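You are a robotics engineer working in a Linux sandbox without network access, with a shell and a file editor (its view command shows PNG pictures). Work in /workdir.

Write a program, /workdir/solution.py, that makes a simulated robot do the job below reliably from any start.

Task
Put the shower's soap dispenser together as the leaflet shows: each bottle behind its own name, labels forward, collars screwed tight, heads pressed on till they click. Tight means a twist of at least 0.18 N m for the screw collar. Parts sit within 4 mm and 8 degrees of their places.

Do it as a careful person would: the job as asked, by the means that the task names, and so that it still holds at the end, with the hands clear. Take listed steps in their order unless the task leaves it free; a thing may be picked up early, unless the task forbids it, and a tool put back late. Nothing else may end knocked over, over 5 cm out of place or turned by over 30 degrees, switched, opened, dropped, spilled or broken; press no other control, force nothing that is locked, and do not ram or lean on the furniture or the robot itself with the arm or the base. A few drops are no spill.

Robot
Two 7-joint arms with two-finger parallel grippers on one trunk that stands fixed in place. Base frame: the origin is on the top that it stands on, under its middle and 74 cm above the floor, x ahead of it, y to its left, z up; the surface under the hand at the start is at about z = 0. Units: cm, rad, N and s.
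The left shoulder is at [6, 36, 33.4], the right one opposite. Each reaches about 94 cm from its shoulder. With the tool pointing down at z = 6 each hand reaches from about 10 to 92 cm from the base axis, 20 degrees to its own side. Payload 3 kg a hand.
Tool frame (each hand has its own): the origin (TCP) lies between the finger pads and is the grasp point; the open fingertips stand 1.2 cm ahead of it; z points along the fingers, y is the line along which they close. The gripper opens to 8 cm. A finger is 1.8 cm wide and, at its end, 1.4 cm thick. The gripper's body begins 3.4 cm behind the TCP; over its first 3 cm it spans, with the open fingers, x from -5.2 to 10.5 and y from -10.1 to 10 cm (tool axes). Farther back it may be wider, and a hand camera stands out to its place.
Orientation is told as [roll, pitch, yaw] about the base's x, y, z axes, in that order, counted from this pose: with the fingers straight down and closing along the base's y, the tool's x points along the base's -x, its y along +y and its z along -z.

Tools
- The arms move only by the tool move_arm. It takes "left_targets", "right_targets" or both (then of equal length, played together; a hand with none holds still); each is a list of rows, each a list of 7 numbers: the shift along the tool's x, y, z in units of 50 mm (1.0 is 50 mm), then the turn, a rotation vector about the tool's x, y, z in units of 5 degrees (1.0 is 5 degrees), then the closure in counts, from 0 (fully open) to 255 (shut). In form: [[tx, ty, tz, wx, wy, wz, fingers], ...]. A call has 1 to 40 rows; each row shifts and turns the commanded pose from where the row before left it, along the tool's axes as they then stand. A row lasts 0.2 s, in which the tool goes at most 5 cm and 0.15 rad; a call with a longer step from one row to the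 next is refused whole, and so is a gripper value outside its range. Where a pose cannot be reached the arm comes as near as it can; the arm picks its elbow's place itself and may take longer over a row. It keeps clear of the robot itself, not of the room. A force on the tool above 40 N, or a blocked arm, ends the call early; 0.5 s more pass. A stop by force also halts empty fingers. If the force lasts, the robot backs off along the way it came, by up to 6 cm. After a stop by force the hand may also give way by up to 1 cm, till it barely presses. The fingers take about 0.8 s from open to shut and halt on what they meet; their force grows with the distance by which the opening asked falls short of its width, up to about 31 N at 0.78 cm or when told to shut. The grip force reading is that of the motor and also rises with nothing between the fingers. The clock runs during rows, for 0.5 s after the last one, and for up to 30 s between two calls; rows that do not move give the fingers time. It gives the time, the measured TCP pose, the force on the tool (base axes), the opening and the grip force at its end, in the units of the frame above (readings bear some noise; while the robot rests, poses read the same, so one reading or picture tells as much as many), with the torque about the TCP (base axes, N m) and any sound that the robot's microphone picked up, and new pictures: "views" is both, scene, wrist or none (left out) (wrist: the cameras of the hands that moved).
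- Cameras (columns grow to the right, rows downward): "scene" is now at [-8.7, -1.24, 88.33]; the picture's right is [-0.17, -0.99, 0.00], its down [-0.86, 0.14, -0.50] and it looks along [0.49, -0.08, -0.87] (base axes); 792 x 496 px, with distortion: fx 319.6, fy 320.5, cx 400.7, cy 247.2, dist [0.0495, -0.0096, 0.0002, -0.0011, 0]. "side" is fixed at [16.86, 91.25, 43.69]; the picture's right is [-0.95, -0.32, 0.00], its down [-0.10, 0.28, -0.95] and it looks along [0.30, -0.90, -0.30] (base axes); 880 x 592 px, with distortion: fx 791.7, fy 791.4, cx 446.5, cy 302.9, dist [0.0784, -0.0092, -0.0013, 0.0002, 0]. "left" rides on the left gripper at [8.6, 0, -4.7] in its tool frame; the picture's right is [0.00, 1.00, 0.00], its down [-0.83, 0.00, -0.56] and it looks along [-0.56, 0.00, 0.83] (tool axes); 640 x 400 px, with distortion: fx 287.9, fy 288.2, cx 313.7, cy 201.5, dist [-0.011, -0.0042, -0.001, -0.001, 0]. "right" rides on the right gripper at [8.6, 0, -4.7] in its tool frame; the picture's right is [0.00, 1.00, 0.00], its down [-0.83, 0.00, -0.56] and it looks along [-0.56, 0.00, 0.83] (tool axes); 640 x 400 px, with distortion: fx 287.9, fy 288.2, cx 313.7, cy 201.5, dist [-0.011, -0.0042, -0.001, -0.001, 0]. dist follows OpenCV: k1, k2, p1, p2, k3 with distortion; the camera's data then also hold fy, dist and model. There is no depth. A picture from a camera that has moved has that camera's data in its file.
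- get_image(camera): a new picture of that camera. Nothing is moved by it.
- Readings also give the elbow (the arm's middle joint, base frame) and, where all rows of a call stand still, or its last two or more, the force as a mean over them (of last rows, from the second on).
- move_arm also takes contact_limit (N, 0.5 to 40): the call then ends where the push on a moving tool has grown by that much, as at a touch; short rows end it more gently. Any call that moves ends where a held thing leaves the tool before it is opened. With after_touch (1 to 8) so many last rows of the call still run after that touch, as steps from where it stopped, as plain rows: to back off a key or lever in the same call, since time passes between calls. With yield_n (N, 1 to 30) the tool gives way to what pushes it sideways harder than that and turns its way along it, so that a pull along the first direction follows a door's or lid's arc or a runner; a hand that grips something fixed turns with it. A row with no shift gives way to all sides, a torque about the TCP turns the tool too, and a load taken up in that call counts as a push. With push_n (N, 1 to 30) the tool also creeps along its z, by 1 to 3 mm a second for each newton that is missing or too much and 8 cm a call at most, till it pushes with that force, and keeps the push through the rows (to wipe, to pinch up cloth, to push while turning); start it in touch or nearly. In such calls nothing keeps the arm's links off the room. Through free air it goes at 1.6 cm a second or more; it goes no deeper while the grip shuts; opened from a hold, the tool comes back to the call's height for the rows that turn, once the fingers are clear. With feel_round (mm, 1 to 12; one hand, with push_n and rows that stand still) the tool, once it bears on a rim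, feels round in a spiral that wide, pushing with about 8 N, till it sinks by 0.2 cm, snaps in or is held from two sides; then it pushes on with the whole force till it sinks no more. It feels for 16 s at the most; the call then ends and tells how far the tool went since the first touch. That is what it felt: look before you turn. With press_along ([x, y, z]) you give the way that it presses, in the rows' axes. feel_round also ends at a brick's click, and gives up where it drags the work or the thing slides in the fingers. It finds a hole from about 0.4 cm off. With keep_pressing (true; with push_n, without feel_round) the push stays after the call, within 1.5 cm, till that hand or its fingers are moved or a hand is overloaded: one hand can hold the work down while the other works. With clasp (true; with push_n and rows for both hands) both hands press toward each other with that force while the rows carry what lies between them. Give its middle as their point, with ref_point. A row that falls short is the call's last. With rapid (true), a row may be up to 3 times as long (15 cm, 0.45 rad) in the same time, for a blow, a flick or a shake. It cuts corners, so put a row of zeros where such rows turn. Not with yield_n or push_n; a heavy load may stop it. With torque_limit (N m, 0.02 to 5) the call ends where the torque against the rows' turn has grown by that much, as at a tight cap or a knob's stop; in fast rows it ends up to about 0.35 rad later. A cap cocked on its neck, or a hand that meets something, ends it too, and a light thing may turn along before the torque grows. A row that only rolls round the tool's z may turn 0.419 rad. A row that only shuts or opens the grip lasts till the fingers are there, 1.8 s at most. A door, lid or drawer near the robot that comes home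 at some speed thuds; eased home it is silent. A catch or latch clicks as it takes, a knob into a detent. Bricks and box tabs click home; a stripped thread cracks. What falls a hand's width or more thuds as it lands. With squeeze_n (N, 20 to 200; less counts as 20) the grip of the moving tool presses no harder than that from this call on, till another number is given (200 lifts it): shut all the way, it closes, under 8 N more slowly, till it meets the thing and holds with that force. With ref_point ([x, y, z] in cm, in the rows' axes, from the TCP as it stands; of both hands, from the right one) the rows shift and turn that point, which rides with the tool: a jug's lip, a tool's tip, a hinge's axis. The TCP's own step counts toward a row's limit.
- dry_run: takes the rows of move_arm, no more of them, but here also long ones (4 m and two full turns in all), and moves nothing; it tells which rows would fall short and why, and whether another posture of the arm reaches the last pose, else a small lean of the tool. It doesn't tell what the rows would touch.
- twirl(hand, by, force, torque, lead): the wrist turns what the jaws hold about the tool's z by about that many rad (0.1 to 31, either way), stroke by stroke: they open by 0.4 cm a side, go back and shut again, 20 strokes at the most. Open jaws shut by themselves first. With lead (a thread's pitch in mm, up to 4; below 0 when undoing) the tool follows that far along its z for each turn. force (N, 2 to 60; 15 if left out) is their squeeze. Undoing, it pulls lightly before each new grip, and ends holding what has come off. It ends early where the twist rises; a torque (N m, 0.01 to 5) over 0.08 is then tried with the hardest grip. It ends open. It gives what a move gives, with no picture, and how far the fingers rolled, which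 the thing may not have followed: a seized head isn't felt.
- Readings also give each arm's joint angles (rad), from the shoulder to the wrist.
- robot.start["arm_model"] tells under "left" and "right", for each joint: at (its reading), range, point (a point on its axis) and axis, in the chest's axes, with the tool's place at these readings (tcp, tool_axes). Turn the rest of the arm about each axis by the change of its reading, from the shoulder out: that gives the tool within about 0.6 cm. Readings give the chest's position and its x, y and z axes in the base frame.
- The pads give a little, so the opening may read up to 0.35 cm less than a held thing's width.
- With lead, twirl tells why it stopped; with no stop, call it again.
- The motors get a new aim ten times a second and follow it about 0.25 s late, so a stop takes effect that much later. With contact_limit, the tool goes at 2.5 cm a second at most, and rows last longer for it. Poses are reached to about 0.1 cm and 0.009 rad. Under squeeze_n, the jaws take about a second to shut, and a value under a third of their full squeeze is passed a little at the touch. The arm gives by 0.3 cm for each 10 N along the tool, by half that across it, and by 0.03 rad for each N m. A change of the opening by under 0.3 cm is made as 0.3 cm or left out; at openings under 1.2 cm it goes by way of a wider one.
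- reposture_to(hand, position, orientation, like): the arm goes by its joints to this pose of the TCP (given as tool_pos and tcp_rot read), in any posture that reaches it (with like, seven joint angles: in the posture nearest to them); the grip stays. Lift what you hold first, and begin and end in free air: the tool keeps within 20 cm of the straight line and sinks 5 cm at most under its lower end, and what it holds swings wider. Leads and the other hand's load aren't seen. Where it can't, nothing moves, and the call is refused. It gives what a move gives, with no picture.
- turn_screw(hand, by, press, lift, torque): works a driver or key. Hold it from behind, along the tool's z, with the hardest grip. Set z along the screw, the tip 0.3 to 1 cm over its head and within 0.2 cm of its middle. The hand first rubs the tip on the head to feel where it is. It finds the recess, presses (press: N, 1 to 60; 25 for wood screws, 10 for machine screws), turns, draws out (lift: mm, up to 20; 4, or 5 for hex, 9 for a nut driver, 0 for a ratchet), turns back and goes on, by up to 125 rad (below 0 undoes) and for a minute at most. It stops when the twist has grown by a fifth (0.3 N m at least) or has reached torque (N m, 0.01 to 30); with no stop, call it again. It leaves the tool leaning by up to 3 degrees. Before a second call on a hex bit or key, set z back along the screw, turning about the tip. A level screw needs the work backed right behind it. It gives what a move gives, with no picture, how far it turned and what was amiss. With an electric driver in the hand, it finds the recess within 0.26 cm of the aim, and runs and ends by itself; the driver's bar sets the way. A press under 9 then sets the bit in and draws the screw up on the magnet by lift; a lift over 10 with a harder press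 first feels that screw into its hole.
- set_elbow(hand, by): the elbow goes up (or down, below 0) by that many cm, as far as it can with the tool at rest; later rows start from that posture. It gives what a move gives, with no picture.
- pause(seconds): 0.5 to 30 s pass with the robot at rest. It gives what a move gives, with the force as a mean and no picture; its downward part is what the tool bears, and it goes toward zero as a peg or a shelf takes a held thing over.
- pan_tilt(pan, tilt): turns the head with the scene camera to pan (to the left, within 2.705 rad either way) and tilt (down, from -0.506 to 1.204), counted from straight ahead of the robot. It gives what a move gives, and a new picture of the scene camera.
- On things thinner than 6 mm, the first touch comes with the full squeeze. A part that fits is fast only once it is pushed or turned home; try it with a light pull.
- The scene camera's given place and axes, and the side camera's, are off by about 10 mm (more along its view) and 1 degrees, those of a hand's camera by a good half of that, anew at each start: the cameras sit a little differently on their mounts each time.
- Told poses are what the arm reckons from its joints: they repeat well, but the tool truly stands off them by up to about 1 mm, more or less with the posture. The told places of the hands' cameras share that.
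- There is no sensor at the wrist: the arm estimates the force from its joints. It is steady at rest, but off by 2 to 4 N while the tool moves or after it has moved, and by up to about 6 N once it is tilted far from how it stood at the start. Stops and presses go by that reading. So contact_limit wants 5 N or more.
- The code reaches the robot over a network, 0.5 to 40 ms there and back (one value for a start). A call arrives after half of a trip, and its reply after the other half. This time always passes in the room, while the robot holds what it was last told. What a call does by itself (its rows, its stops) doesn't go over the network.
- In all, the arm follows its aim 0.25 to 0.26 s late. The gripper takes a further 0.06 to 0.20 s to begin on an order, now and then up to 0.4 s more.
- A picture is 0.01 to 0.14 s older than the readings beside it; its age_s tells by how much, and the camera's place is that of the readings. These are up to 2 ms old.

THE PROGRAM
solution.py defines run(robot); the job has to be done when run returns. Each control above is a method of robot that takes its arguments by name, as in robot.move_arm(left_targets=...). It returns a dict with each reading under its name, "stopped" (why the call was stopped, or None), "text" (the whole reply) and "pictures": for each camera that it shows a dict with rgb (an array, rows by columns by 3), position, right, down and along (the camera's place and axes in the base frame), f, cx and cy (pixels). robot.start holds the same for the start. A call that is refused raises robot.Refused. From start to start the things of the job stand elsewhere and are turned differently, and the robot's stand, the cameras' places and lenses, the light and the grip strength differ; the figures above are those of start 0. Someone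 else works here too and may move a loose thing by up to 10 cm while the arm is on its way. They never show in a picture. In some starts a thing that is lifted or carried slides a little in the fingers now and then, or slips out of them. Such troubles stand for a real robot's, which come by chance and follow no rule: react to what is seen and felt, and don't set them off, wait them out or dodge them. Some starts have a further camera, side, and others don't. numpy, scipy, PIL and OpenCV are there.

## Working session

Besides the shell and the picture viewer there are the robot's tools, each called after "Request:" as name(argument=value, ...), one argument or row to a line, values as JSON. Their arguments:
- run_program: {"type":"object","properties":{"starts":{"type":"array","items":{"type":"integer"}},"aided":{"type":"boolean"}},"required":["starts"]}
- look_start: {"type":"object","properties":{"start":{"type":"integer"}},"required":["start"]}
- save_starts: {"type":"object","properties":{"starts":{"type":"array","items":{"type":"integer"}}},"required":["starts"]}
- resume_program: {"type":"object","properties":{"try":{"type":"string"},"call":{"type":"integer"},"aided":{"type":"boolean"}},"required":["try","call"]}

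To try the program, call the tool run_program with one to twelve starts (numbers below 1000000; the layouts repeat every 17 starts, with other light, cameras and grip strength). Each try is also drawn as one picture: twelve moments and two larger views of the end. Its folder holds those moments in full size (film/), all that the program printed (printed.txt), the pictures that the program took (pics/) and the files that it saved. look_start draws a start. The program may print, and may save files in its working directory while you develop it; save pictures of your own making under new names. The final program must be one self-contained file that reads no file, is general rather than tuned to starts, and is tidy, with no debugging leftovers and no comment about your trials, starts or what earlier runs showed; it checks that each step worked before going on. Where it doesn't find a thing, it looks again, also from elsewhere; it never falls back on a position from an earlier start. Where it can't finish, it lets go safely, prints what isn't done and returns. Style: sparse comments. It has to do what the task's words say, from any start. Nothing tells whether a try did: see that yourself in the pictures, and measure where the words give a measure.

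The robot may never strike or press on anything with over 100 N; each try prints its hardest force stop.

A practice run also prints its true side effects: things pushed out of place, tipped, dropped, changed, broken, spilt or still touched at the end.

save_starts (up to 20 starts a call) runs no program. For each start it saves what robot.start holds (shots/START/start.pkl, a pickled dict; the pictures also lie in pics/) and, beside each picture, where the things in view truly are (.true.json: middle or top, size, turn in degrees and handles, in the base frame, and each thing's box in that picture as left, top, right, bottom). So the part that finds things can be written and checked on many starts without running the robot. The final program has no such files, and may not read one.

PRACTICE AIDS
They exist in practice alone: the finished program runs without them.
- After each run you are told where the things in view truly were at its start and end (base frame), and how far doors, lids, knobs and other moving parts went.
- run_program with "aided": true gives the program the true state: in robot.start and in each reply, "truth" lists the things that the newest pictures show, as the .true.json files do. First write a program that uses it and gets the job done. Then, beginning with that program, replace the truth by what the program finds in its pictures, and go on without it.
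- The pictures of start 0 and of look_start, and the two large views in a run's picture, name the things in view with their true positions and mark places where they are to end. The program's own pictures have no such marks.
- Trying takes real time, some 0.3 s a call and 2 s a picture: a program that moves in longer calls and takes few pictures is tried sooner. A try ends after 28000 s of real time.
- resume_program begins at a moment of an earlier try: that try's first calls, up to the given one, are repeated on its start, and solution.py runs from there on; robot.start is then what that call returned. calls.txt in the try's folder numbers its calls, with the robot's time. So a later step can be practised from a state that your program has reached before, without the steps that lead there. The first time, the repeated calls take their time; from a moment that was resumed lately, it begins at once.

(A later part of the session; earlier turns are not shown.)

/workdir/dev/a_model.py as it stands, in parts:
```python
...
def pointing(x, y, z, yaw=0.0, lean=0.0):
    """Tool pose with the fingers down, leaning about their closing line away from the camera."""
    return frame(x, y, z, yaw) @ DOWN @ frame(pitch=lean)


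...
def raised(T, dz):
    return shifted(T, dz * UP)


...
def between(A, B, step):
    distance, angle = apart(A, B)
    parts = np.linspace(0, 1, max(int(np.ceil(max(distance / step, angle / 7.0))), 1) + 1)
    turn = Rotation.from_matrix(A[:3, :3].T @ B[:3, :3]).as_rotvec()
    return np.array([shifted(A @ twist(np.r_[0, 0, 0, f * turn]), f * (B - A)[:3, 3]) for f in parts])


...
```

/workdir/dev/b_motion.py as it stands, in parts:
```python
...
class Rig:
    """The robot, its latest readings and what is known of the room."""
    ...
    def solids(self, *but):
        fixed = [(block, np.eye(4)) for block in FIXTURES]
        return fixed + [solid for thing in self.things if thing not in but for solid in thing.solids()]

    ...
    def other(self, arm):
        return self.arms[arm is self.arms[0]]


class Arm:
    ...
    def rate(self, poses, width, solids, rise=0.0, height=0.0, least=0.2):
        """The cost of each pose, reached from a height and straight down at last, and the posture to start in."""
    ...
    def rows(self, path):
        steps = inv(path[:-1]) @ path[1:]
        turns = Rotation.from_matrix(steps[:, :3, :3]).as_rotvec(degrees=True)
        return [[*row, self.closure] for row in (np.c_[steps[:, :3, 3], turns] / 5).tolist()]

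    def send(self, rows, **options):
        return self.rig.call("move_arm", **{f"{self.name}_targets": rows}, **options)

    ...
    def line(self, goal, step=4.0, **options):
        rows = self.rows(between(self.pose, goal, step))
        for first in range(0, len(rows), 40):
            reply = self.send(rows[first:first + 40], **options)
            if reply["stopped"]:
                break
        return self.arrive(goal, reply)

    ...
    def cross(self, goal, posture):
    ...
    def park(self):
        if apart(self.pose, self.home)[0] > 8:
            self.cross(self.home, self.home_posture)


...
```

```bash
cd /workdir && cat dev/dbg.py dev/z_dev.py dev/show.py dev/lib.py; ls runs; nproc; free -g
```

```text
"""Development wrapper: logs steps, views and (in aided runs) errors against the truth to log.txt / log.pkl."""
import pickle,time,traceback,numpy as np,lib,builtins,copy
def wrap(g):
    inner=g['run'];out=[];looks=[];S={}
    def log(*a):
        rig=S.get('rig');S['f'].write(f"[{rig.reading['time_s'] if rig else 0:6.1f} c{S['n']}] "+' '.join(str(x) for x in a)+'\n');S['f'].flush()
    def truth_err(thing,pose):
        T=S['rig'].reading.get('truth') or S.get('truth')
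        if not T or pose is None: return ''
        c=[t for t in lib.true_things(g,T) if t.name==thing.name]
        if not c: return ''
        t=min(c,key=lambda t:np.linalg.norm((t.pose-pose)[:3,3]));tn=g['TURNS'].get(t.kind,360)
        if t.kind=='bottle' and thing in S['scene'].faced: tn=360
        d=(pose-t.pose)[:3,3];y=(g['yaw_of'](pose)-g['yaw_of'](t.pose)+tn/2)%tn-tn/2
        return f"err {d[0]:.2f} {d[1]:.2f} {d[2]:.2f} yaw {y:.1f} tilt {t.tilt}/{np.degrees(np.arccos(min(1,pose[2,2]))):.1f}"
    def patch(cls,name,show=None):
        f=getattr(cls,name)
        def w(self,*a,**k):
            if show: log('>',name,show(self,*a,**k))
            return f(self,*a,**k)
        setattr(cls,name,w)
    Rig,Arm,Scene,Job=g['Rig'],g['Arm'],g['Scene'],g['Job']
    call=Rig.call
    def call2(self,control,**a):
        S['rig']=self;S['n']+=1
        try: r=call(self,control,**a)
        except Exception as e: log('REFUSED',control,str(e)[:200],{k:np.round(x,2).tolist() for k,x in a.items() if k in('position','orientation','like')},'from',self.reading.get(a.get('hand','')+'_joint angles'));raise
        if r.get('truth'): S['truth']=r['truth']
        if control=='twirl' or 'feel_round' in a or 'short' in r['text']:
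            log('  TEXT',control,' / '.join(l for l in r['text'].split('\n') if not l.startswith(('left_','right_','chest','head pan','time_s','truth')))[:520],[r.get(h+'_joint angles') for h in('left','right') if a.get('hand')==h or h+'_targets' in a])
        if r.get('stopped') or r.get('heard') or control=='twirl' or 'feel_round' in a:
            h=a.get('hand') or ('left' if 'left_targets' in a else 'right')
            log('  ',control,h,'stopped:',str(r.get('stopped')).replace('stopped in','').replace('the force on the tool changed by as much as was asked','TOUCH').split(';')[0][:90],'heard:',r.get('heard'),r.get(h+'_tool_pos'),r.get(h+'_contact_force'),r.get(h+'_width'))
        return r
    Rig.call=call2
    look=Arm.look
    def look2(self):
        v=look(self);v.n=len(looks);r=self.rig.reading
        looks.append(dict(hand=self.name,pic=v.lens,reply={k:x for k,x in r.items() if k not in('pictures','text')},fix=self.fix,call=S['n'],fits=[],
            things=[(t.kind,t.colour,t.pose,type(t.base).__name__) for t in self.rig.things]))
        return v
    Arm.look=look2
    fit=g['fit']
    def fit2(thing,views,solids,guess,doubt,pivot=None):
        r=fit(thing,views,solids,guess,doubt,pivot)
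        who=traceback.extract_stack(limit=3);who=[w.name for w in who]
        if len(views)==1 and 'candidates' not in who and 'calibrate' not in who:
            looks[views[0].n]['fits'].append((thing.kind,thing.colour,guess,doubt,pivot,r.pose,r.score))
            d=g['apart'](guess,r.pose)
            if 'review' not in who or r.score<.6: log(f"    v{views[0].n} {who[-2]} {thing.name} s{r.score:.2f} n{r.seen} moved {d[0]:.2f}/{d[1]:.1f}",truth_err(thing,r.pose))
        return r
    g['fit']=fit2
    init=Scene.__init__
    def init2(self,rig): init(self,rig);S['scene']=self;S['rig']=rig
    Scene.__init__=init2
    patch(Job,'take',lambda s,t,p:f"{t.name} {p.arm.name} cost {p.cost:.1f} at {t.pose[:3,3].round(1)} lean {np.degrees(np.arccos(min(1,-(t.pose@p.grasp)[2,2]))):.0f} final {p.final}")
    arrive=Arm.arrive
    def arrive2(self,goal,reply):
        ok=arrive(self,goal,reply)
        if not ok and not reply['stopped']: log('  OFF',self.name,np.round(g['apart'](goal,self.pose),2),goal[:3,3].round(1),self.joints)
        return ok
    Arm.arrive=arrive2
    patch(Job,'put',lambda s,*a,**k:'');patch(Job,'screw',lambda s,*a:'')
    patch(Job,'release',lambda s,a,goal,*b:f"tcp z {a.pose[2,3]:.2f} over seat {a.load.pose[2,3]-goal[2,3]:.2f}")
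    patch(Scene,'search',lambda s,v,t,*a:f"{len(v)} views {[x.name for x in t]}")
    def run(robot):
        S['f']=open('log.txt','w');S['n']=0;t0=time.process_time()
        def pr(*a):
            log('PRINT',*a)
            if 'ot done' in str(a[0]): builtins.print(*a)
        g['print']=pr
        try: inner(robot)
        except Exception: log(traceback.format_exc());builtins.print(traceback.format_exc()[-900:])
        finally:
            log('cpu',round(time.process_time()-t0));pickle.dump(looks,open('log.pkl','wb'))
    return run


import sys; sys.path.insert(0,'/workdir/dev')
import dbg
run = dbg.wrap(globals())
"""show.py run:view[:x,y,w,h] ... -> v/a.png with the fits of that look"""
from lib import *
load_parts(globals(),'a_model','b_motion','c_vision','d_scene','e_job')
LOGS={}
def look(run,n):
    if run not in LOGS: LOGS[run]=pickle.load(open(glob.glob(f'/workdir/runs/{run}/log.pkl')[0],'rb'))
    e=LOGS[run][n];a=FakeArm(e['hand']);a.fix=e['fix'];a.width=e['reply'][e['hand']+'_width'];v=View(e['pic'],a);T=[]
    for k,c,p,b in e['things']:
        t=Thing(k,c);t.set(p);t.b=b;T.append(t)
    return v,T,e
def mine(T,kind,colour,pose):
    return min((t for t in T if t.kind==kind and t.colour==colour and t.pose is not None),key=lambda t:np.linalg.norm((t.pose-pose)[:3,3]))
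if __name__=='__main__':
    ims=[]
    for a in sys.argv[1:]:
        run,n,*box=a.split(':');v,T,e=look(run,int(n));items=[]
        for k,c,guess,doubt,pivot,pose,score in e['fits']:
            t=mine(T,k,c,guess);items.append((t,pose,[s for u in T if u is not t for s in u.solids()]))
        x,y,w=map(int,box[0].split(',')) if box else (0,0,640);sc=max(1,round(640/w))
        im=draw(globals(),v,items,sc)[y*sc:(y+w*5//8)*sc,x*sc:(x+w)*sc];ims.append(cv2.resize(im,(640,400)))
    sheet(ims,'/workdir/v/a.png',2 if len(ims)<5 else 3)
import pickle,json,time,sys,glob,os
def load_parts(g,*names):
    for n in names: exec(compile(open(f'/workdir/dev/{n}.py').read(),n,'exec'),g)
class Fake:
    class Refused(Exception): pass
    def __init__(s,start): s.start=start
def true_things(g,T):
    import numpy as np
    frame=g['frame'];out=[]
    def Thing(k,P,c=None):
        t=g['Thing'](k,c);t.set(P);return t
    for t in T:
        n=t['name'];c=t['centre'];z=t['foot_top_z'][0];P=frame(c[0],c[1],z,t['yaw'])
        if 'caddy' in n: th=Thing('caddy',P)
        elif 'tray' in n: th=Thing('tray',P)
        elif 'bottle' in n: th=Thing('bottle',P,n.split()[0])
        elif 'dip pump' in n: th=Thing('pump',P@frame(z=10.8))
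        elif 'collar' in n: th=Thing('collar',P)
        elif 'head' in n: th=Thing('head',P@frame(y=1.5))
        elif 'stand' in n: th=Thing('stand',P)
        elif 'leaflet' in n: th=Thing('leaflet',P)
        else: continue
        th.tilt=t['tilt'];out.append(th)
    return out
def layout(s):
    seen=[]
    for f in sorted(glob.glob(f'/workdir/shots/{s%17}/pics/*.true.json')):
        for t in json.load(open(f))['things']:
            if not any(u['name']==t['name'] and u['centre']==t['centre'] for u in seen): seen.append(t)
    return seen
class FakeArm:
    def __init__(s,name):
        import numpy as np
        s.name=name;s.fix=np.eye(4);s.width=8.0
def dataset(g,path):
    L=pickle.load(open(path,'rb'));arms={h:FakeArm(h) for h in ('left','right')};views=[];seen=[]
    for tag,h,pic,r in L:
        arms[h].width=r[h+'_width'];v=g['View'](pic,arms[h]);v.tag=tag;v.reply=r;views.append(v)
        for t in r.get('truth',[]):
            if not any(u['name']==t['name'] and u['centre']==t['centre'] for u in seen): seen.append(t)
    return views,true_things(g,seen),arms
def draw(g,view,items,scale=1):
    import cv2,numpy as np
    im=cv2.resize(view.lens['rgb'][...,::-1].copy(),None,fx=scale,fy=scale,interpolation=cv2.INTER_CUBIC)
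    for thing,pose,solids in items:
        e=g['edges_in'](view,thing,pose,solids)
        if not len(e.points): continue
        px=view.project(g['carry'](pose,e.points));o,c=g['measure'](view,e,px)
        for p,oo,cc in zip(px,o,c):
            q=((p+.5)*scale-.5).round().astype(int);im[max(q[1]-scale//2,0):q[1]+1,max(q[0]-scale//2,0):q[0]+1]=(0,255,0) if cc>.5 and abs(oo)<1.3 else (0,0,255)
    return im
def sheet(ims,f,cols):
    import cv2,numpy as np
    ims=list(ims)
    while len(ims)%cols: ims.append(ims[0]*0)
    cv2.imwrite(f,np.vstack([np.hstack(ims[i:i+cols]) for i in range(0,len(ims),cols)]))
002_start1
003_start0
004_start0
005_start0
006_start0
007_start0
008_start0
009_start1
009_start15
010_start17
010_start19
010_start20
010_start21
010_start22
010_start23
010_start24
010_start25
010_start26
010_start27
010_start28
010_start29
011_start0
012_start1
012_start2
012_start3
012_start4
012_start5
012_start6
013_start1
013_start2
013_start3
013_start5
2
               total        used        free      shared  buff/cache   available
Mem:               3           0           3           0           0           3
Swap:              0           0           0
```

View /workdir/start0/pics/000_scene.png

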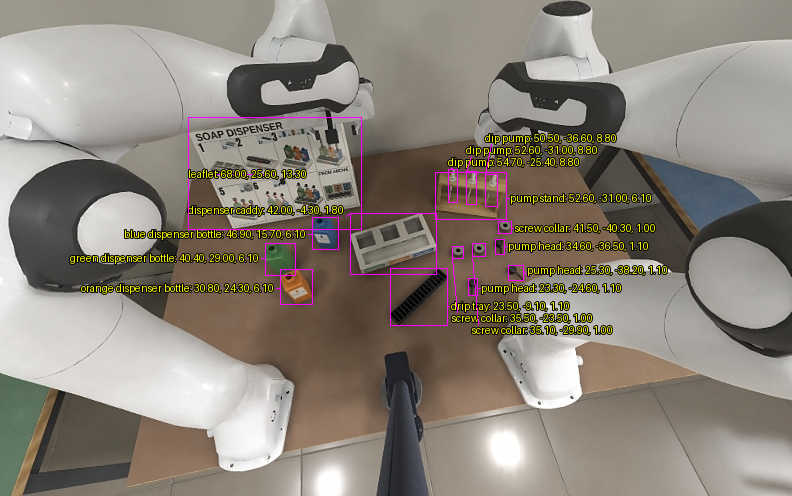

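```bash
cd /workdir && ls runs/013_start3; grep -v "^.*  v[0-9]" runs/013_start3/log.txt | cut -c1-260 | tail -70
```

```text
calls.txt
film
film.png
log.pkl
log.txt
pics
printed.txt
solution.py
[ 659.4 c303] > put 
[ 674.6 c313]    move_arm left stopped:  row 13 (left hand): TOUCH heard: None [52.68, 1.52, 14.88] [0.6, 2.7, -1.4] 3.34
[ 692.8 c315]   TEXT move_arm left joints allow a turn about the tool's z of: [6.109, -0.349] / the left tool went since the first touch: [-0.12, 0.16, -0.37] [[0.614, 0.36, 0.019, 2.114, 0.01, 0.668, 1.782]]
[ 692.8 c315]    move_arm left stopped: None heard: None [52.59, 1.66, 14.3] [2.9, -0.4, 4.1] 3.29
[ 693.7 c316] > release tcp z 14.30 over seat 0.04
[ 696.1 c318] > screw 
[ 776.5 c328]   TEXT twirl fingers rolled: 19.024 / strokes: 7 [[-0.274, 0.593, 0.935, 2.077, -0.667, 0.803, -3.562]]
[ 776.5 c328]    twirl left stopped: None heard: None [52.76, 1.81, 14.27] [0.5, 1.7, 0.7] 5.08
[ 797.9 c329]   TEXT twirl fingers rolled: 0.035 / strokes: 2 / stopped: the twist at the wrist rose to the torque asked for [[0.197, 0.4, 0.438, 2.107, -0.248, 0.686, -0.897]]
[ 797.9 c329]    twirl left stopped: the twist at the wrist rose to the torque asked for heard: None [52.76, 1.79, 14.28] [1.8, 0.8, -1.5] 5.05
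[ 799.1 c330] > take head left cost 2.3 at [18.1 -4.4  0. ] lean 0 final True
[ 818.5 c343] > put 
[ 830.6 c352]    move_arm left stopped:  row 6 (left hand): TOUCH heard: None [37.35, 3.97, 18.41] [1.6, 0.4, -2.3] 2.13
[ 834.3 c356]    move_arm left stopped: None heard: snap [37.39, 3.93, 17.86] [1.2, 3.1, 13.8] 2.13
[ 835.2 c357] > release tcp z 17.85 over seat 0.06
[ 837.5 c359] > take head left cost 4.4 at [ 14.9 -14.    0. ] lean 0 final True
[ 854.5 c372] > put 
[ 866.0 c381]    move_arm left stopped:  row 6 (left hand): TOUCH heard: None [45.13, 2.91, 18.52] [0.8, 2.4, -0.5] 2.08
[ 870.7 c386]    move_arm left stopped: None heard: snap [45.19, 2.91, 17.88] [-3.0, 2.5, 16.9] 2.08
[ 871.6 c387] > release tcp z 17.87 over seat 0.07
[ 873.9 c389] > take head left cost 2.9 at [ 13.2 -18.2   0. ] lean 15 final True
[ 881.2 c392]   TEXT move_arm left hand out of reach, approached as far as the arm can: row 2 (row 2: the arm would meet the other arm; short by 2.8 cm and 0.0 rad) / left joints allow a turn about the tool's z of: [0.0, -0.349] [[1.145, -0.005, 0.213, 1.965, 
[ 881.2 c392]   OFF left [22.44  0.1 ] [ 13.2 -18.2  15. ] [ 1.145 -0.005  0.213  1.965  0.272  1.241  1.29 ]
[ 881.2 c392] PRINT the left hand did not get where it was to go
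[ 881.2 c392] > take head left cost 2.9 at [ 13.2 -18.2   0. ] lean 15 final True
[ 886.1 c395]   TEXT move_arm left hand out of reach, approached as far as the arm can: row 4 (row 4: the arm would meet the other arm; short by 2.8 cm and 0.0 rad) / left joints allow a turn about the tool's z of: [0.0, -0.349] [[1.119, -0.003, 0.236, 1.962, 
[ 886.1 c395]   OFF left [22.56  0.42] [ 13.2 -18.2  15. ] [ 1.119 -0.003  0.236  1.962  0.279  1.248  1.285]
[ 886.1 c395] PRINT the left hand did not get where it was to go
[ 886.1 c395] > take head left cost 2.9 at [ 13.2 -18.2   0. ] lean 15 final True
[ 890.2 c398]   TEXT move_arm left hand out of reach, approached as far as the arm can: row 2 (row 2: the arm would meet the other arm; short by 2.8 cm and 0.0 rad) / left joints allow a turn about the tool's z of: [0.0, -0.349] [[1.114, -0.005, 0.244, 1.967, 
[ 890.2 c398]   OFF left [22.46  0.12] [ 13.2 -18.2  15. ] [ 1.114 -0.005  0.244  1.967  0.272  1.241  1.29 ]
[ 890.2 c398] PRINT the left hand did not get where it was to go
[ 890.2 c398] > take head left cost 2.9 at [ 13.2 -18.2   0. ] lean 15 final True
[ 895.1 c401]   TEXT move_arm left hand out of reach, approached as far as the arm can: row 4 (row 4: the arm would meet the other arm; short by 2.8 cm and 0.0 rad) / left joints allow a turn about the tool's z of: [0.0, -0.349] [[1.091, -0.007, 0.265, 1.967, 
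[ 895.1 c401]   OFF left [22.49  0.12] [ 13.2 -18.2  15. ] [ 1.091 -0.007  0.265  1.967  0.272  1.241  1.29 ]
[ 895.1 c401] PRINT the left hand did not get where it was to go
[ 895.1 c401] > take head left cost 2.9 at [ 13.2 -18.2   0. ] lean 15 final True
[ 899.9 c404]   TEXT move_arm left hand out of reach, approached as far as the arm can: row 4 (row 4: the arm would meet the other arm; short by 2.7 cm and 0.0 rad) / left joints allow a turn about the tool's z of: [0.0, -0.349] [[1.068, -0.003, 0.284, 1.965, 
[ 899.9 c404]   OFF left [22.38  0.41] [ 13.2 -18.2  15. ] [ 1.068 -0.003  0.284  1.965  0.279  1.244  1.285]
[ 899.9 c404] PRINT the left hand did not get where it was to go
[ 899.9 c404] > take head left cost 2.9 at [ 13.2 -18.2   0. ] lean 15 final True
[ 903.9 c407]   TEXT move_arm left hand out of reach, approached as far as the arm can: row 2 (row 2: the arm would meet the other arm; short by 2.8 cm and 0.0 rad) / left joints allow a turn about the tool's z of: [0.0, -0.349] [[1.065, -0.009, 0.293, 1.97, 0
[ 903.9 c407]   OFF left [22.49  0.1 ] [ 13.2 -18.2  15. ] [ 1.065 -0.009  0.293  1.97   0.272  1.241  1.29 ]
[ 903.9 c407] PRINT the left hand did not get where it was to go
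[ 903.9 c407] > take head left cost 2.9 at [ 13.2 -18.2   0. ] lean 15 final True
[ 908.8 c410]   TEXT move_arm left hand out of reach, approached as far as the arm can: row 4 (row 4: the arm would meet the other arm; short by 2.7 cm and 0.0 rad) / left joints allow a turn about the tool's z of: [0.0, -0.349] [[1.044, -0.007, 0.312, 1.969, 
[ 908.8 c410]   OFF left [22.4  0.1] [ 13.2 -18.2  15. ] [ 1.044 -0.007  0.312  1.969  0.272  1.239  1.29 ]
[ 908.8 c410] PRINT the left hand did not get where it was to go
[ 908.8 c410] > take head left cost 2.9 at [ 13.2 -18.2   0. ] lean 15 final True
[ 913.8 c413]   TEXT move_arm left hand out of reach, approached as far as the arm can: row 4 (row 4: the arm would meet the other arm; short by 2.8 cm and 0.0 rad) / left joints allow a turn about the tool's z of: [0.0, -0.349] [[1.025, -0.005, 0.332, 1.963, 
[ 913.8 c413]   OFF left [22.51  0.24] [ 13.2 -18.2  15. ] [ 1.025 -0.005  0.332  1.963  0.271  1.246  1.292]
[ 913.8 c413] PRINT the left hand did not get where it was to go
[ 913.8 c413] > take head left cost 2.9 at [ 13.2 -18.2   0. ] lean 15 final True
[ 917.9 c416]   TEXT move_arm left hand out of reach, approached as far as the arm can: row 2 (row 2: the arm would meet the other arm; short by 2.8 cm and 0.0 rad) / left joints allow a turn about the tool's z of: [0.0, 0.0] [[1.021, -0.002, 0.339, 1.963, 0.2
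[ 917.9 c416]   OFF left [22.42  0.24] [ 13.2 -18.2  15. ] [ 1.021 -0.002  0.339  1.963  0.271  1.243  1.295]
[ 917.9 c416] PRINT the left hand did not get where it was to go
[ 917.9 c416] > take head left cost 2.9 at [ 13.2 -18.2   0. ] lean 15 final True
[ 922.0 c419]   TEXT move_arm left hand out of reach, approached as far as the arm can: row 2 (row 2: the arm would meet the other arm; short by 2.8 cm and 0.0 rad) / left joints allow a turn about the tool's z of: [0.0, -0.349] [[1.012, -0.007, 0.34, 1.972, 0
[ 922.0 c419]   OFF left [22.33  0.5 ] [ 13.2 -18.2  15. ] [ 1.012 -0.007  0.34   1.972  0.284  1.236  1.283]
[ 922.0 c419] PRINT the left hand did not get where it was to go
[ 922.0 c419] > take head left cost 2.9 at [ 13.2 -18.2   0. ] lean 15 final True
[ 926.0 c422]   TEXT move_arm left hand out of reach, approached as far as the arm can: row 2 (row 2: the arm would meet the other arm; short by 2.8 cm and 0.0 rad) / left joints allow a turn about the tool's z of: [0.0, -0.349] [[1.009, -0.002, 0.349, 1.96, 0
[ 926.0 c422]   OFF left [22.5   0.52] [ 13.2 -18.2  15. ] [ 1.009 -0.002  0.349  1.96   0.269  1.248  1.286]
[ 926.0 c422] PRINT the left hand did not get where it was to go
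[ 926.0 c422] > take head left cost 2.9 at [ 13.2 -18.2   0. ] lean 15 final True
[ 930.2 c425]   TEXT move_arm left hand out of reach, approached as far as the arm can: row 2 (row 2: the arm would meet the other arm; short by 2.8 cm and 0.0 rad) / left joints allow a turn about the tool's z of: [0.0, -0.349] [[1.004, -0.007, 0.353, 1.967, 
[ 930.2 c425]   OFF left [22.47  0.22] [ 13.2 -18.2  15. ] [ 1.004 -0.007  0.353  1.967  0.274  1.239  1.29 ]
[ 930.2 c425] PRINT the left hand did not get where it was to go
[ 930.2 c425] PRINT Not done: the head could not be put in its place
[ 930.2 c425] cpu 83
```

```bash
cd /workdir && grep -h -E "other arm|REFUSED|itself|trunk|body" runs/01[1-3]*/log.txt | cut -c1-520 | awk 'NR%4==1' | head -50; echo; grep -h -o -E "the arm would [a-z ]+" runs/0*/log.txt | sort | uniq -c
```

```text
[  89.2 c38] REFUSED reposture_to it found no way there; nothing moved
[ 161.6 c84] REFUSED reposture_to it found no way there; nothing moved
[ 168.8 c92] REFUSED reposture_to it found no way there; nothing moved
[ 175.9 c100] REFUSED reposture_to it found no way there; nothing moved
[  86.0 c38] REFUSED reposture_to it found no way there; nothing moved {'position': [22.11, 26.72, 30.0], 'orientation': [-0.0, 0.21, 0.3], 'like': [1.23, 0.4, 0.05, 1.59, 0.16, 1.28, 0.92]} from [-0.08, 0.012, 0.096, 1.874, 0.08, 1.312, 0.447]
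[  86.0 c42] REFUSED reposture_to it found no way there; nothing moved {'position': [22.6, 29.08, 35.0], 'orientation': [0.0, 0.21, -0.75], 'like': [1.44, 0.32, -0.19, 1.62, 0.28, 1.13, 1.9]} from [-0.08, 0.012, 0.096, 1.874, 0.08, 1.312, 0.447]
[ 136.3 c76] REFUSED reposture_to it found no way there; nothing moved {'position': [25.95, 30.07, 26.0], 'orientation': [0.0, 0.26, -1.62], 'like': [1.2, 0.38, 0.07, 1.82, 0.06, 0.69, -3.43]} from [0.754, 0.37, 0.014, 1.761, -0.03, 0.99, 0.801]
[ 136.3 c80] REFUSED reposture_to it found no way there; nothing moved {'position': [25.95, 30.07, 26.0], 'orientation': [0.0, 0.26, -1.62], 'like': [1.2, 0.38, 0.07, 1.82, 0.06, 0.69, -3.43]} from [0.754, 0.37, 0.014, 1.761, -0.03, 0.99, 0.801]
[ 136.3 c84] REFUSED reposture_to it found no way there; nothing moved {'position': [25.95, 30.07, 26.0], 'orientation': [0.0, 0.26, -1.62], 'like': [1.2, 0.38, 0.07, 1.82, 0.06, 0.69, -3.43]} from [0.754, 0.37, 0.014, 1.761, -0.03, 0.99, 0.801]
[ 136.3 c88] REFUSED reposture_to it found no way there; nothing moved {'position': [25.95, 30.07, 26.0], 'orientation': [0.0, 0.26, -1.62], 'like': [1.2, 0.38, 0.07, 1.82, 0.06, 0.69, -3.43]} from [0.754, 0.37, 0.014, 1.761, -0.03, 0.99, 0.801]
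[ 136.3 c92] REFUSED reposture_to it found no way there; nothing moved {'position': [25.95, 30.07, 26.0], 'orientation': [0.0, 0.26, -1.62], 'like': [1.2, 0.38, 0.07, 1.82, 0.06, 0.69, -3.43]} from [0.754, 0.37, 0.014, 1.761, -0.03, 0.99, 0.801]
[ 136.3 c96] REFUSED reposture_to it found no way there; nothing moved {'position': [25.95, 30.07, 26.0], 'orientation': [0.0, 0.26, -1.62], 'like': [1.2, 0.38, 0.07, 1.82, 0.06, 0.69, -3.43]} from [0.754, 0.37, 0.014, 1.761, -0.03, 0.99, 0.801]
[ 382.7 c234] REFUSED reposture_to it found no way there; nothing moved {'position': [27.11, -26.53, 26.0], 'orientation': [0.0, 0.0, 0.26], 'like': [1.25, 0.4, 0.0, 1.7, 0.0, 1.03, 1.51]} from [1.248, 0.546, -0.054, 1.426, -0.243, 0.908, -2.334]
[ 382.7 c238] REFUSED reposture_to it found no way there; nothing moved {'position': [27.11, -26.53, 26.0], 'orientation': [0.0, 0.0, 0.26], 'like': [1.25, 0.4, 0.0, 1.7, 0.0, 1.03, 1.51]} from [1.248, 0.546, -0.054, 1.426, -0.243, 0.908, -2.334]
[ 382.7 c242] REFUSED reposture_to it found no way there; nothing moved {'position': [27.11, -26.53, 26.0], 'orientation': [0.0, 0.0, 0.26], 'like': [1.25, 0.4, 0.0, 1.7, 0.0, 1.03, 1.51]} from [1.248, 0.546, -0.054, 1.426, -0.243, 0.908, -2.334]
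[ 382.7 c246] REFUSED reposture_to it found no way there; nothing moved {'position': [27.11, -26.53, 26.0], 'orientation': [0.0, 0.0, 0.26], 'like': [1.25, 0.4, 0.0, 1.7, 0.0, 1.03, 1.51]} from [1.248, 0.546, -0.054, 1.426, -0.243, 0.908, -2.334]
[ 382.7 c250] REFUSED reposture_to it found no way there; nothing moved {'position': [27.11, -26.53, 26.0], 'orientation': [0.0, 0.0, 0.26], 'like': [1.25, 0.4, 0.0, 1.7, 0.0, 1.03, 1.51]} from [1.248, 0.546, -0.054, 1.426, -0.243, 0.908, -2.334]
[ 881.2 c392]   TEXT move_arm left hand out of reach, approached as far as the arm can: row 2 (row 2: the arm would meet the other arm; short by 2.8 cm and 0.0 rad) / left joints allow a turn about the tool's z of: [0.0, -0.349] [[1.145, -0.005, 0.213, 1.965, 0.272, 1.241, 1.29]]
[ 899.9 c404]   TEXT move_arm left hand out of reach, approached as far as the arm can: row 4 (row 4: the arm would meet the other arm; short by 2.7 cm and 0.0 rad) / left joints allow a turn about the tool's z of: [0.0, -0.349] [[1.068, -0.003, 0.284, 1.965, 0.279, 1.244, 1.285]]
[ 917.9 c416]   TEXT move_arm left hand out of reach, approached as far as the arm can: row 2 (row 2: the arm would meet the other arm; short by 2.8 cm and 0.0 rad) / left joints allow a turn about the tool's z of: [0.0, 0.0] [[1.021, -0.002, 0.339, 1.963, 0.271, 1.243, 1.295]]
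[ 640.6 c291] REFUSED reposture_to it found no way there; nothing moved {'position': [30.44, -36.91, 18.0], 'orientation': [0.0, 0.52, 2.09], 'like': [1.37, 0.68, -0.14, 1.68, -0.11, 0.28, -2.81]} from [0.559, 0.581, 0.478, 1.658, -0.321, 0.977, -1.244]
[ 670.0 c314]   TEXT move_arm left hand out of reach, approached as far as the arm can: row 1 (row 1: the arm would meet the other arm; short by 2.9 cm and 0.0 rad) / left joints allow a turn about the tool's z of: [1.222, 0.0] [[0.649, 1.141, 1.002, 1.234, -1.339, 0.84, -2.332]]

     42 the arm would meet the other arm
```

```bash
cd /workdir && cat dev/t5.py dev/x.py; cat runs/013_start3/calls.txt | head -12
```

```text
from lib import *
load_parts(globals(),'a_model','b_motion')
for s in map(int,sys.argv[1:]):
    rig=Rig(Fake(pickle.load(open(f'/workdir/shots/{s%17}/start.pkl','rb'))))
    rig.things=true_things(globals(),layout(s));P=Planner(rig)
    of=lambda k:[t for t in rig.things if t.kind==k]
    if s>=17:
        rng=np.random.default_rng(s)
        for t in of('bottle')+of('head'): t.pose=t.pose@frame(yaw=rng.uniform(0,360))
        if rng.random()<.5: of('caddy')[0].pose=of('caddy')[0].pose@frame(yaw=180)
    C=of('caddy')[0].pose
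    jobs=[(of('tray'),C@frame(0,SLOT_Y,TRAY_Z))]
    jobs+=[([b for b in of('bottle') if b.colour==c],C@frame(*w,BOTTLE_Z)) for c,w in zip(COLOURS,WELLS)]
    for k,z in (('pump',PUMP_Z),('collar',COLLAR_START),('head',HEAD_END)):
        L=of(k);jobs+=[(L,C@frame(*w,z)) for w in WELLS]
    t0=time.time();out=[f'S{s}']
    for L,goal in jobs:
        for k in range(4):
            try: t,p=P.plan(L,goal)
            except Stuck as e: out.append(f'!!STUCK {[(t.name,t.pose[:2,3].round(1)) for t in L]}');L.pop().pose=goal;break
            lean=np.degrees(np.arcsin(p.grasp[2,0]))
            out.append(f"{t.name[:2]}:{p.arm.name[0]}{lean:.0f}/{p.cost:.0f}"+('' if p.final else f'>{p.goal[:2,3].round().tolist()}'))
            t.pose=p.goal
            if p.final: L.remove(t);break
    print(' '.join(out),round(time.time()-t0),'s',flush=True)
import numpy as np, pickle, time
from scipy.spatial.transform import Rotation as Rot
R0 = np.diag([-1., 1., -1.])
def ori(yaw, tilt=0.):
    return Rot.from_euler('z', yaw, degrees=True).as_matrix() @ R0 @ Rot.from_euler('y', tilt, degrees=True).as_matrix()
class X:
    def __init__(s, robot):
        s.r = robot; s.last = robot.start; s.g = {h: int(round(255*(1-robot.start[h+'_width']/8.0))) if robot.start[h+'_width']>7.9 else 255 for h in ('left','right')}; s.log=[]
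        for h in s.g: s.g[h]=max(0,s.g[h])
        s.cmd={h:s.pose(h) for h in s.g}; s.track=True
    def pose(s, h):
        return np.array(s.last[h+'_tool_pos']), Rot.from_euler('xyz', s.last[h+'_tcp_rot']).as_matrix() @ R0
    def rows(s, h, p, R, step=4.0, n=None):
        p0, Ra = s.cmd[h] if s.track else s.pose(h); p=np.array(p,float)
        rv = Rot.from_matrix(Ra.T @ R).as_rotvec()
        n = n or max(1, int(np.ceil(max(np.linalg.norm(p-p0)/step, np.linalg.norm(rv)/0.13))))
        rows = []
        for i in range(n):
            Ri = Ra @ Rot.from_rotvec(rv*i/n).as_matrix()
            rows.append([*map(float,(Ri.T @ (p-p0)/n/5)), *map(float,np.degrees(rv/n)/5), s.g[h]])
        return rows
    def call(s, name, **k):
        r = getattr(s.r, name)(**k)
        if 'left_tool_pos' in r: s.last = r
        return r
    def go(s, h, p, R=None, step=4.0, **k):
        if R is None: R = s.cmd[h][1]
        rows = s.rows(h, p, R, step)
        for i in range(0, len(rows), 40):
            r = s.call('move_arm', **{h+'_targets': rows[i:i+40]}, **k)
            if r['stopped']: break
        q, Q = s.pose(h)
        s.cmd[h]=(q,Q) if r['stopped'] or np.linalg.norm(q-p)>1 else (np.array(p,float),R)
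        print('go', h, np.round(p,2), '->', q, 'ang', round(np.degrees(Rot.from_matrix(Q.T@R).magnitude()),2), 'F', r[h+'_contact_force'], 'w', r[h+'_width'], 'q', r[h+'_joint angles'], r['stopped'])
        return r
    def grip(s, h, width, **k):
        s.g[h] = int(round(np.clip(255*(1-width/8.0),0,255)))
        r = s.call('move_arm', **{h+'_targets': [[0,0,0,0,0,0,s.g[h]]]}, **k)
        print('grip', h, width, r[h+'_width'], r[h+'_grip_force'], r['stopped'])
        return r
    def snap(s, h, tag=''):
        s.call('pause',seconds=.5)
        r = s.call('get_image', camera=h)
        s.log.append((tag, h, {k:v for k,v in r.items()}, s.last))
        return r
    def view(s, h, target, dist, yaw, tilt, tag=''):
        R = ori(yaw, tilt)
        al = R @ np.array([-.56,0,.83]); al/=np.linalg.norm(al)
        p = np.array(target) - dist*al - R @ np.array([8.6,0,-4.7])
        s.go(h, p, R); return s.snap(h, tag)
    def save(s, name='log.pkl'):
        pickle.dump(s.log, open(name,'wb'))
def Rz(a): return Rot.from_euler('z',a,degrees=True).as_matrix()
def truth(x,name=None,cam='scene'):
    r=x.call('get_image',camera=cam)
    T=[t for t in r['truth'] if name is None or name in t['name']]
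    return T
def tell(x,name,cam="scene"):
    for t in [t for t in truth(x,name,cam) if t["centre"][2]>3 and t["centre"][1]>-20 and "leaf" not in t["name"] or "caddy" in t["name"]]: print('   TRUE',t['name'],t['centre'],t['yaw'],t['tilt'],t['foot_top_z'])
def touch(x,h,dz,lim=6,**k):
    p,R=x.cmd[h]
    return x.go(h,p+[0,0,-dz],R,step=.3,contact_limit=lim,**k)
1 3.0 s reposture_to
2 4.6 s reposture_to
3 5.5 s move_arm
4 7.6 s reposture_to
5 8.5 s move_arm
6 11.8 s reposture_to
7 13.8 s reposture_to
8 16.0 s reposture_to
9 16.9 s move_arm
10 18.9 s reposture_to
11 19.9 s move_arm
12 26.2 s reposture_to
```

```bash
cd /workdir && cat > dev/e3.py <<'EOF'

def run(robot):
    import pickle
    rig = Rig(robot); out = []
    rng = np.random.default_rng(int(abs(robot.start['left_tool_pos'][0]*100)))
    rig.unknown_height = lambda: 0.0
    for arm in rig.arms: arm.line(raised(arm.pose, 8))
    for arm, side in zip(rig.arms, (-1, 1)):
        rig.other(arm).park()
        for k in range(45):
            z = rng.uniform(20, 42); yaw = rng.uniform(0, 360); lean = rng.choice([0, 0, 15, 30, -15])
            ang = np.radians(rng.uniform(0, 95))
            c = np.array([6, side*36.0]); way = np.array([np.cos(ang), -side*np.sin(ang)])
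            a = pointing(*(c + 36*way), z, yaw, lean); b = pointing(*(c + 5*way), z, yaw, lean)
            if a[0, 3] < 18: a[0, 3] = 18
            costs, q = arm.rate(a[None], 8.0, rig.solids())
            if not np.isfinite(costs[0]): continue
            try: arm.cross(a, q[0])
            except Slipped as e: continue
            r = arm.send(arm.rows(between(arm.pose, b, 1.0))[:40])
            why = [l for l in r['text'].split('\n') if 'short' in l]
            out.append((arm.name, {k: v for k, v in r.items() if k not in ('pictures', 'text')}, why, b))
            arm.line(a)
    pickle.dump((robot.start['arm_model'], out), open('probe.pkl', 'wb'))
    print(len(out))
EOF
cp solution.py /tmp/keep.py; cat dev/a_model.py dev/b_motion.py dev/e3.py > solution.py
```

```text
(no output)
```

Request:
run_program(
  starts=[1,3],
)

```text
start 1: the program ran to its end; ended at 760 s after 271 calls; force stops 0; side effects: none; picture: runs/014_start1/film.png
truly, at the start (base frame, cm): dispenser caddy middle [58.0, 5.6, 1.8], turned 179.0 degrees; drip tray middle [15.8, 4.4, 1.1], turned 80.0 degrees; green dispenser bottle middle [26.1, 30.4, 6.1], turned -93.0 degrees; dip pump middle [48.1, -14.0, 8.8], turned -62.0 degrees; orange dispenser bottle middle [37.2, 37.5, 6.1], turned -14.0 degrees; dip pump middle [50.9, -19.3, 8.8], turned -62.0 degrees; blue dispenser bottle middle [36.8, 22.7, 6.1], turned 96.0 degrees; dip pump middle [53.7, -24.7, 8.8], turned -62.0 degrees; screw collar middle [26.9, 2.0, 1.0], turned 118.0 degrees; pump head middle [31.4, -4.2, 1.1], turned -114.0 degrees; screw collar middle [37.9, -12.4, 1.0], turned 99.0 degrees; pump head middle [27.6, -10.4, 1.1], turned -71.0 degrees; screw collar middle [34.6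, -22.7, 1.0], turned 60.0 degrees; pump head middle [15.5, -11.3, 1.1], turned -123.0 degrees; leaflet middle [62.1, 39.5, 13.3], turned -91.0 degrees; pump stand middle [50.9, -19.3, 6.1], turned -62.0 degrees
truly, at the end (base frame, cm): dispenser caddy middle [58.0, 5.6, 1.8], turned 179.0 degrees; drip tray middle [15.8, 4.4, 1.1], turned 80.0 degrees; green dispenser bottle middle [26.1, 30.4, 6.1], turned -93.0 degrees; dip pump middle [48.1, -14.0, 8.8], turned -62.0 degrees; orange dispenser bottle middle [37.2, 37.5, 6.1], turned -14.0 degrees; dip pump middle [50.9, -19.3, 8.8], turned -62.0 degrees; blue dispenser bottle middle [36.8, 22.7, 6.1], turned 96.0 degrees; dip pump middle [53.7, -24.7, 8.8], turned -62.0 degrees; screw collar middle [26.9, 2.0, 1.0], turned 118.0 degrees; pump head middle [31.4, -4.2, 1.1], turned -114.0 degrees; screw collar middle [37.9, -12.4, 1.0], turned 99.0 degrees; pump head middle [27.6, -10.4, 1.1], turned -71.0 degrees; screw collar middle [34.6, -22.7, 1.0], turned 60.0 degrees; pump head middle [15.5, -11.3, 1.1], turned -123.0 degrees; pump stand middle [50.9, -19.3, 6.1], turned -62.0 degrees
81

start 3: the program ran to its end; ended at 788 s after 271 calls; force stops 0; side effects: none; picture: runs/014_start3/film.png
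truly, at the start (base frame, cm): dispenser caddy middle [44.6, 0.2, 1.8], turned -9.0 degrees; drip tray middle [15.7, 8.3, 1.1], turned -133.0 degrees; green dispenser bottle middle [38.8, 35.8, 6.1], turned -146.0 degrees; dip pump middle [41.1, -13.8, 8.8], turned -90.0 degrees; orange dispenser bottle middle [31.1, 25.2, 6.1], turned -65.0 degrees; dip pump middle [41.1, -19.8, 8.8], turned -90.0 degrees; blue dispenser bottle middle [42.4, 23.7, 6.1], turned -84.0 degrees; dip pump middle [41.1, -25.8, 8.8], turned -90.0 degrees; screw collar middle [26.9, -3.7, 1.0], turned 87.0 degrees; pump head middle [16.8, -4.8, 1.1], turned -70.0 degrees; screw collar middle [27.0, -11.4, 1.0], turned 87.0 degrees; pump head middle [13.5, -13.5, 1.1], turned -105.0 degrees; screw collar middle [28.8, -24.9, 1.0], turned 61.0 degrees; pump head middle [11.7, -18.2, 1.1], turned -87.0 degrees; leaflet middle [60.3, 35.9, 13.3], turned -82.0 degrees; pump stand middle [41.1, -19.8, 6.1], turned -90.0 degrees
truly, at the end (base frame, cm): dispenser caddy middle [44.6, 0.2, 1.8], turned -9.0 degrees; drip tray middle [15.7, 8.3, 1.1], turned -133.0 degrees; green dispenser bottle middle [38.8, 35.8, 6.1], turned -146.0 degrees; dip pump middle [41.1, -13.8, 8.8], turned -90.0 degrees; orange dispenser bottle middle [31.1, 25.2, 6.1], turned -65.0 degrees; dip pump middle [41.1, -19.8, 8.8], turned -90.0 degrees; blue dispenser bottle middle [42.4, 23.7, 6.1], turned -84.0 degrees; dip pump middle [41.1, -25.8, 8.8], turned -90.0 degrees; screw collar middle [26.9, -3.7, 1.0], turned 87.0 degrees; pump head middle [16.8, -4.8, 1.1], turned -70.0 degrees; screw collar middle [27.0, -11.4, 1.0], turned 87.0 degrees; pump head middle [13.5, -13.5, 1.1], turned -105.0 degrees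; screw collar middle [28.8, -24.9, 1.0], turned 61.0 degrees; pump head middle [11.7, -18.2, 1.1], turned -87.0 degrees; leaflet middle [60.3, 35.9, 13.3], turned -82.0 degrees
81
```

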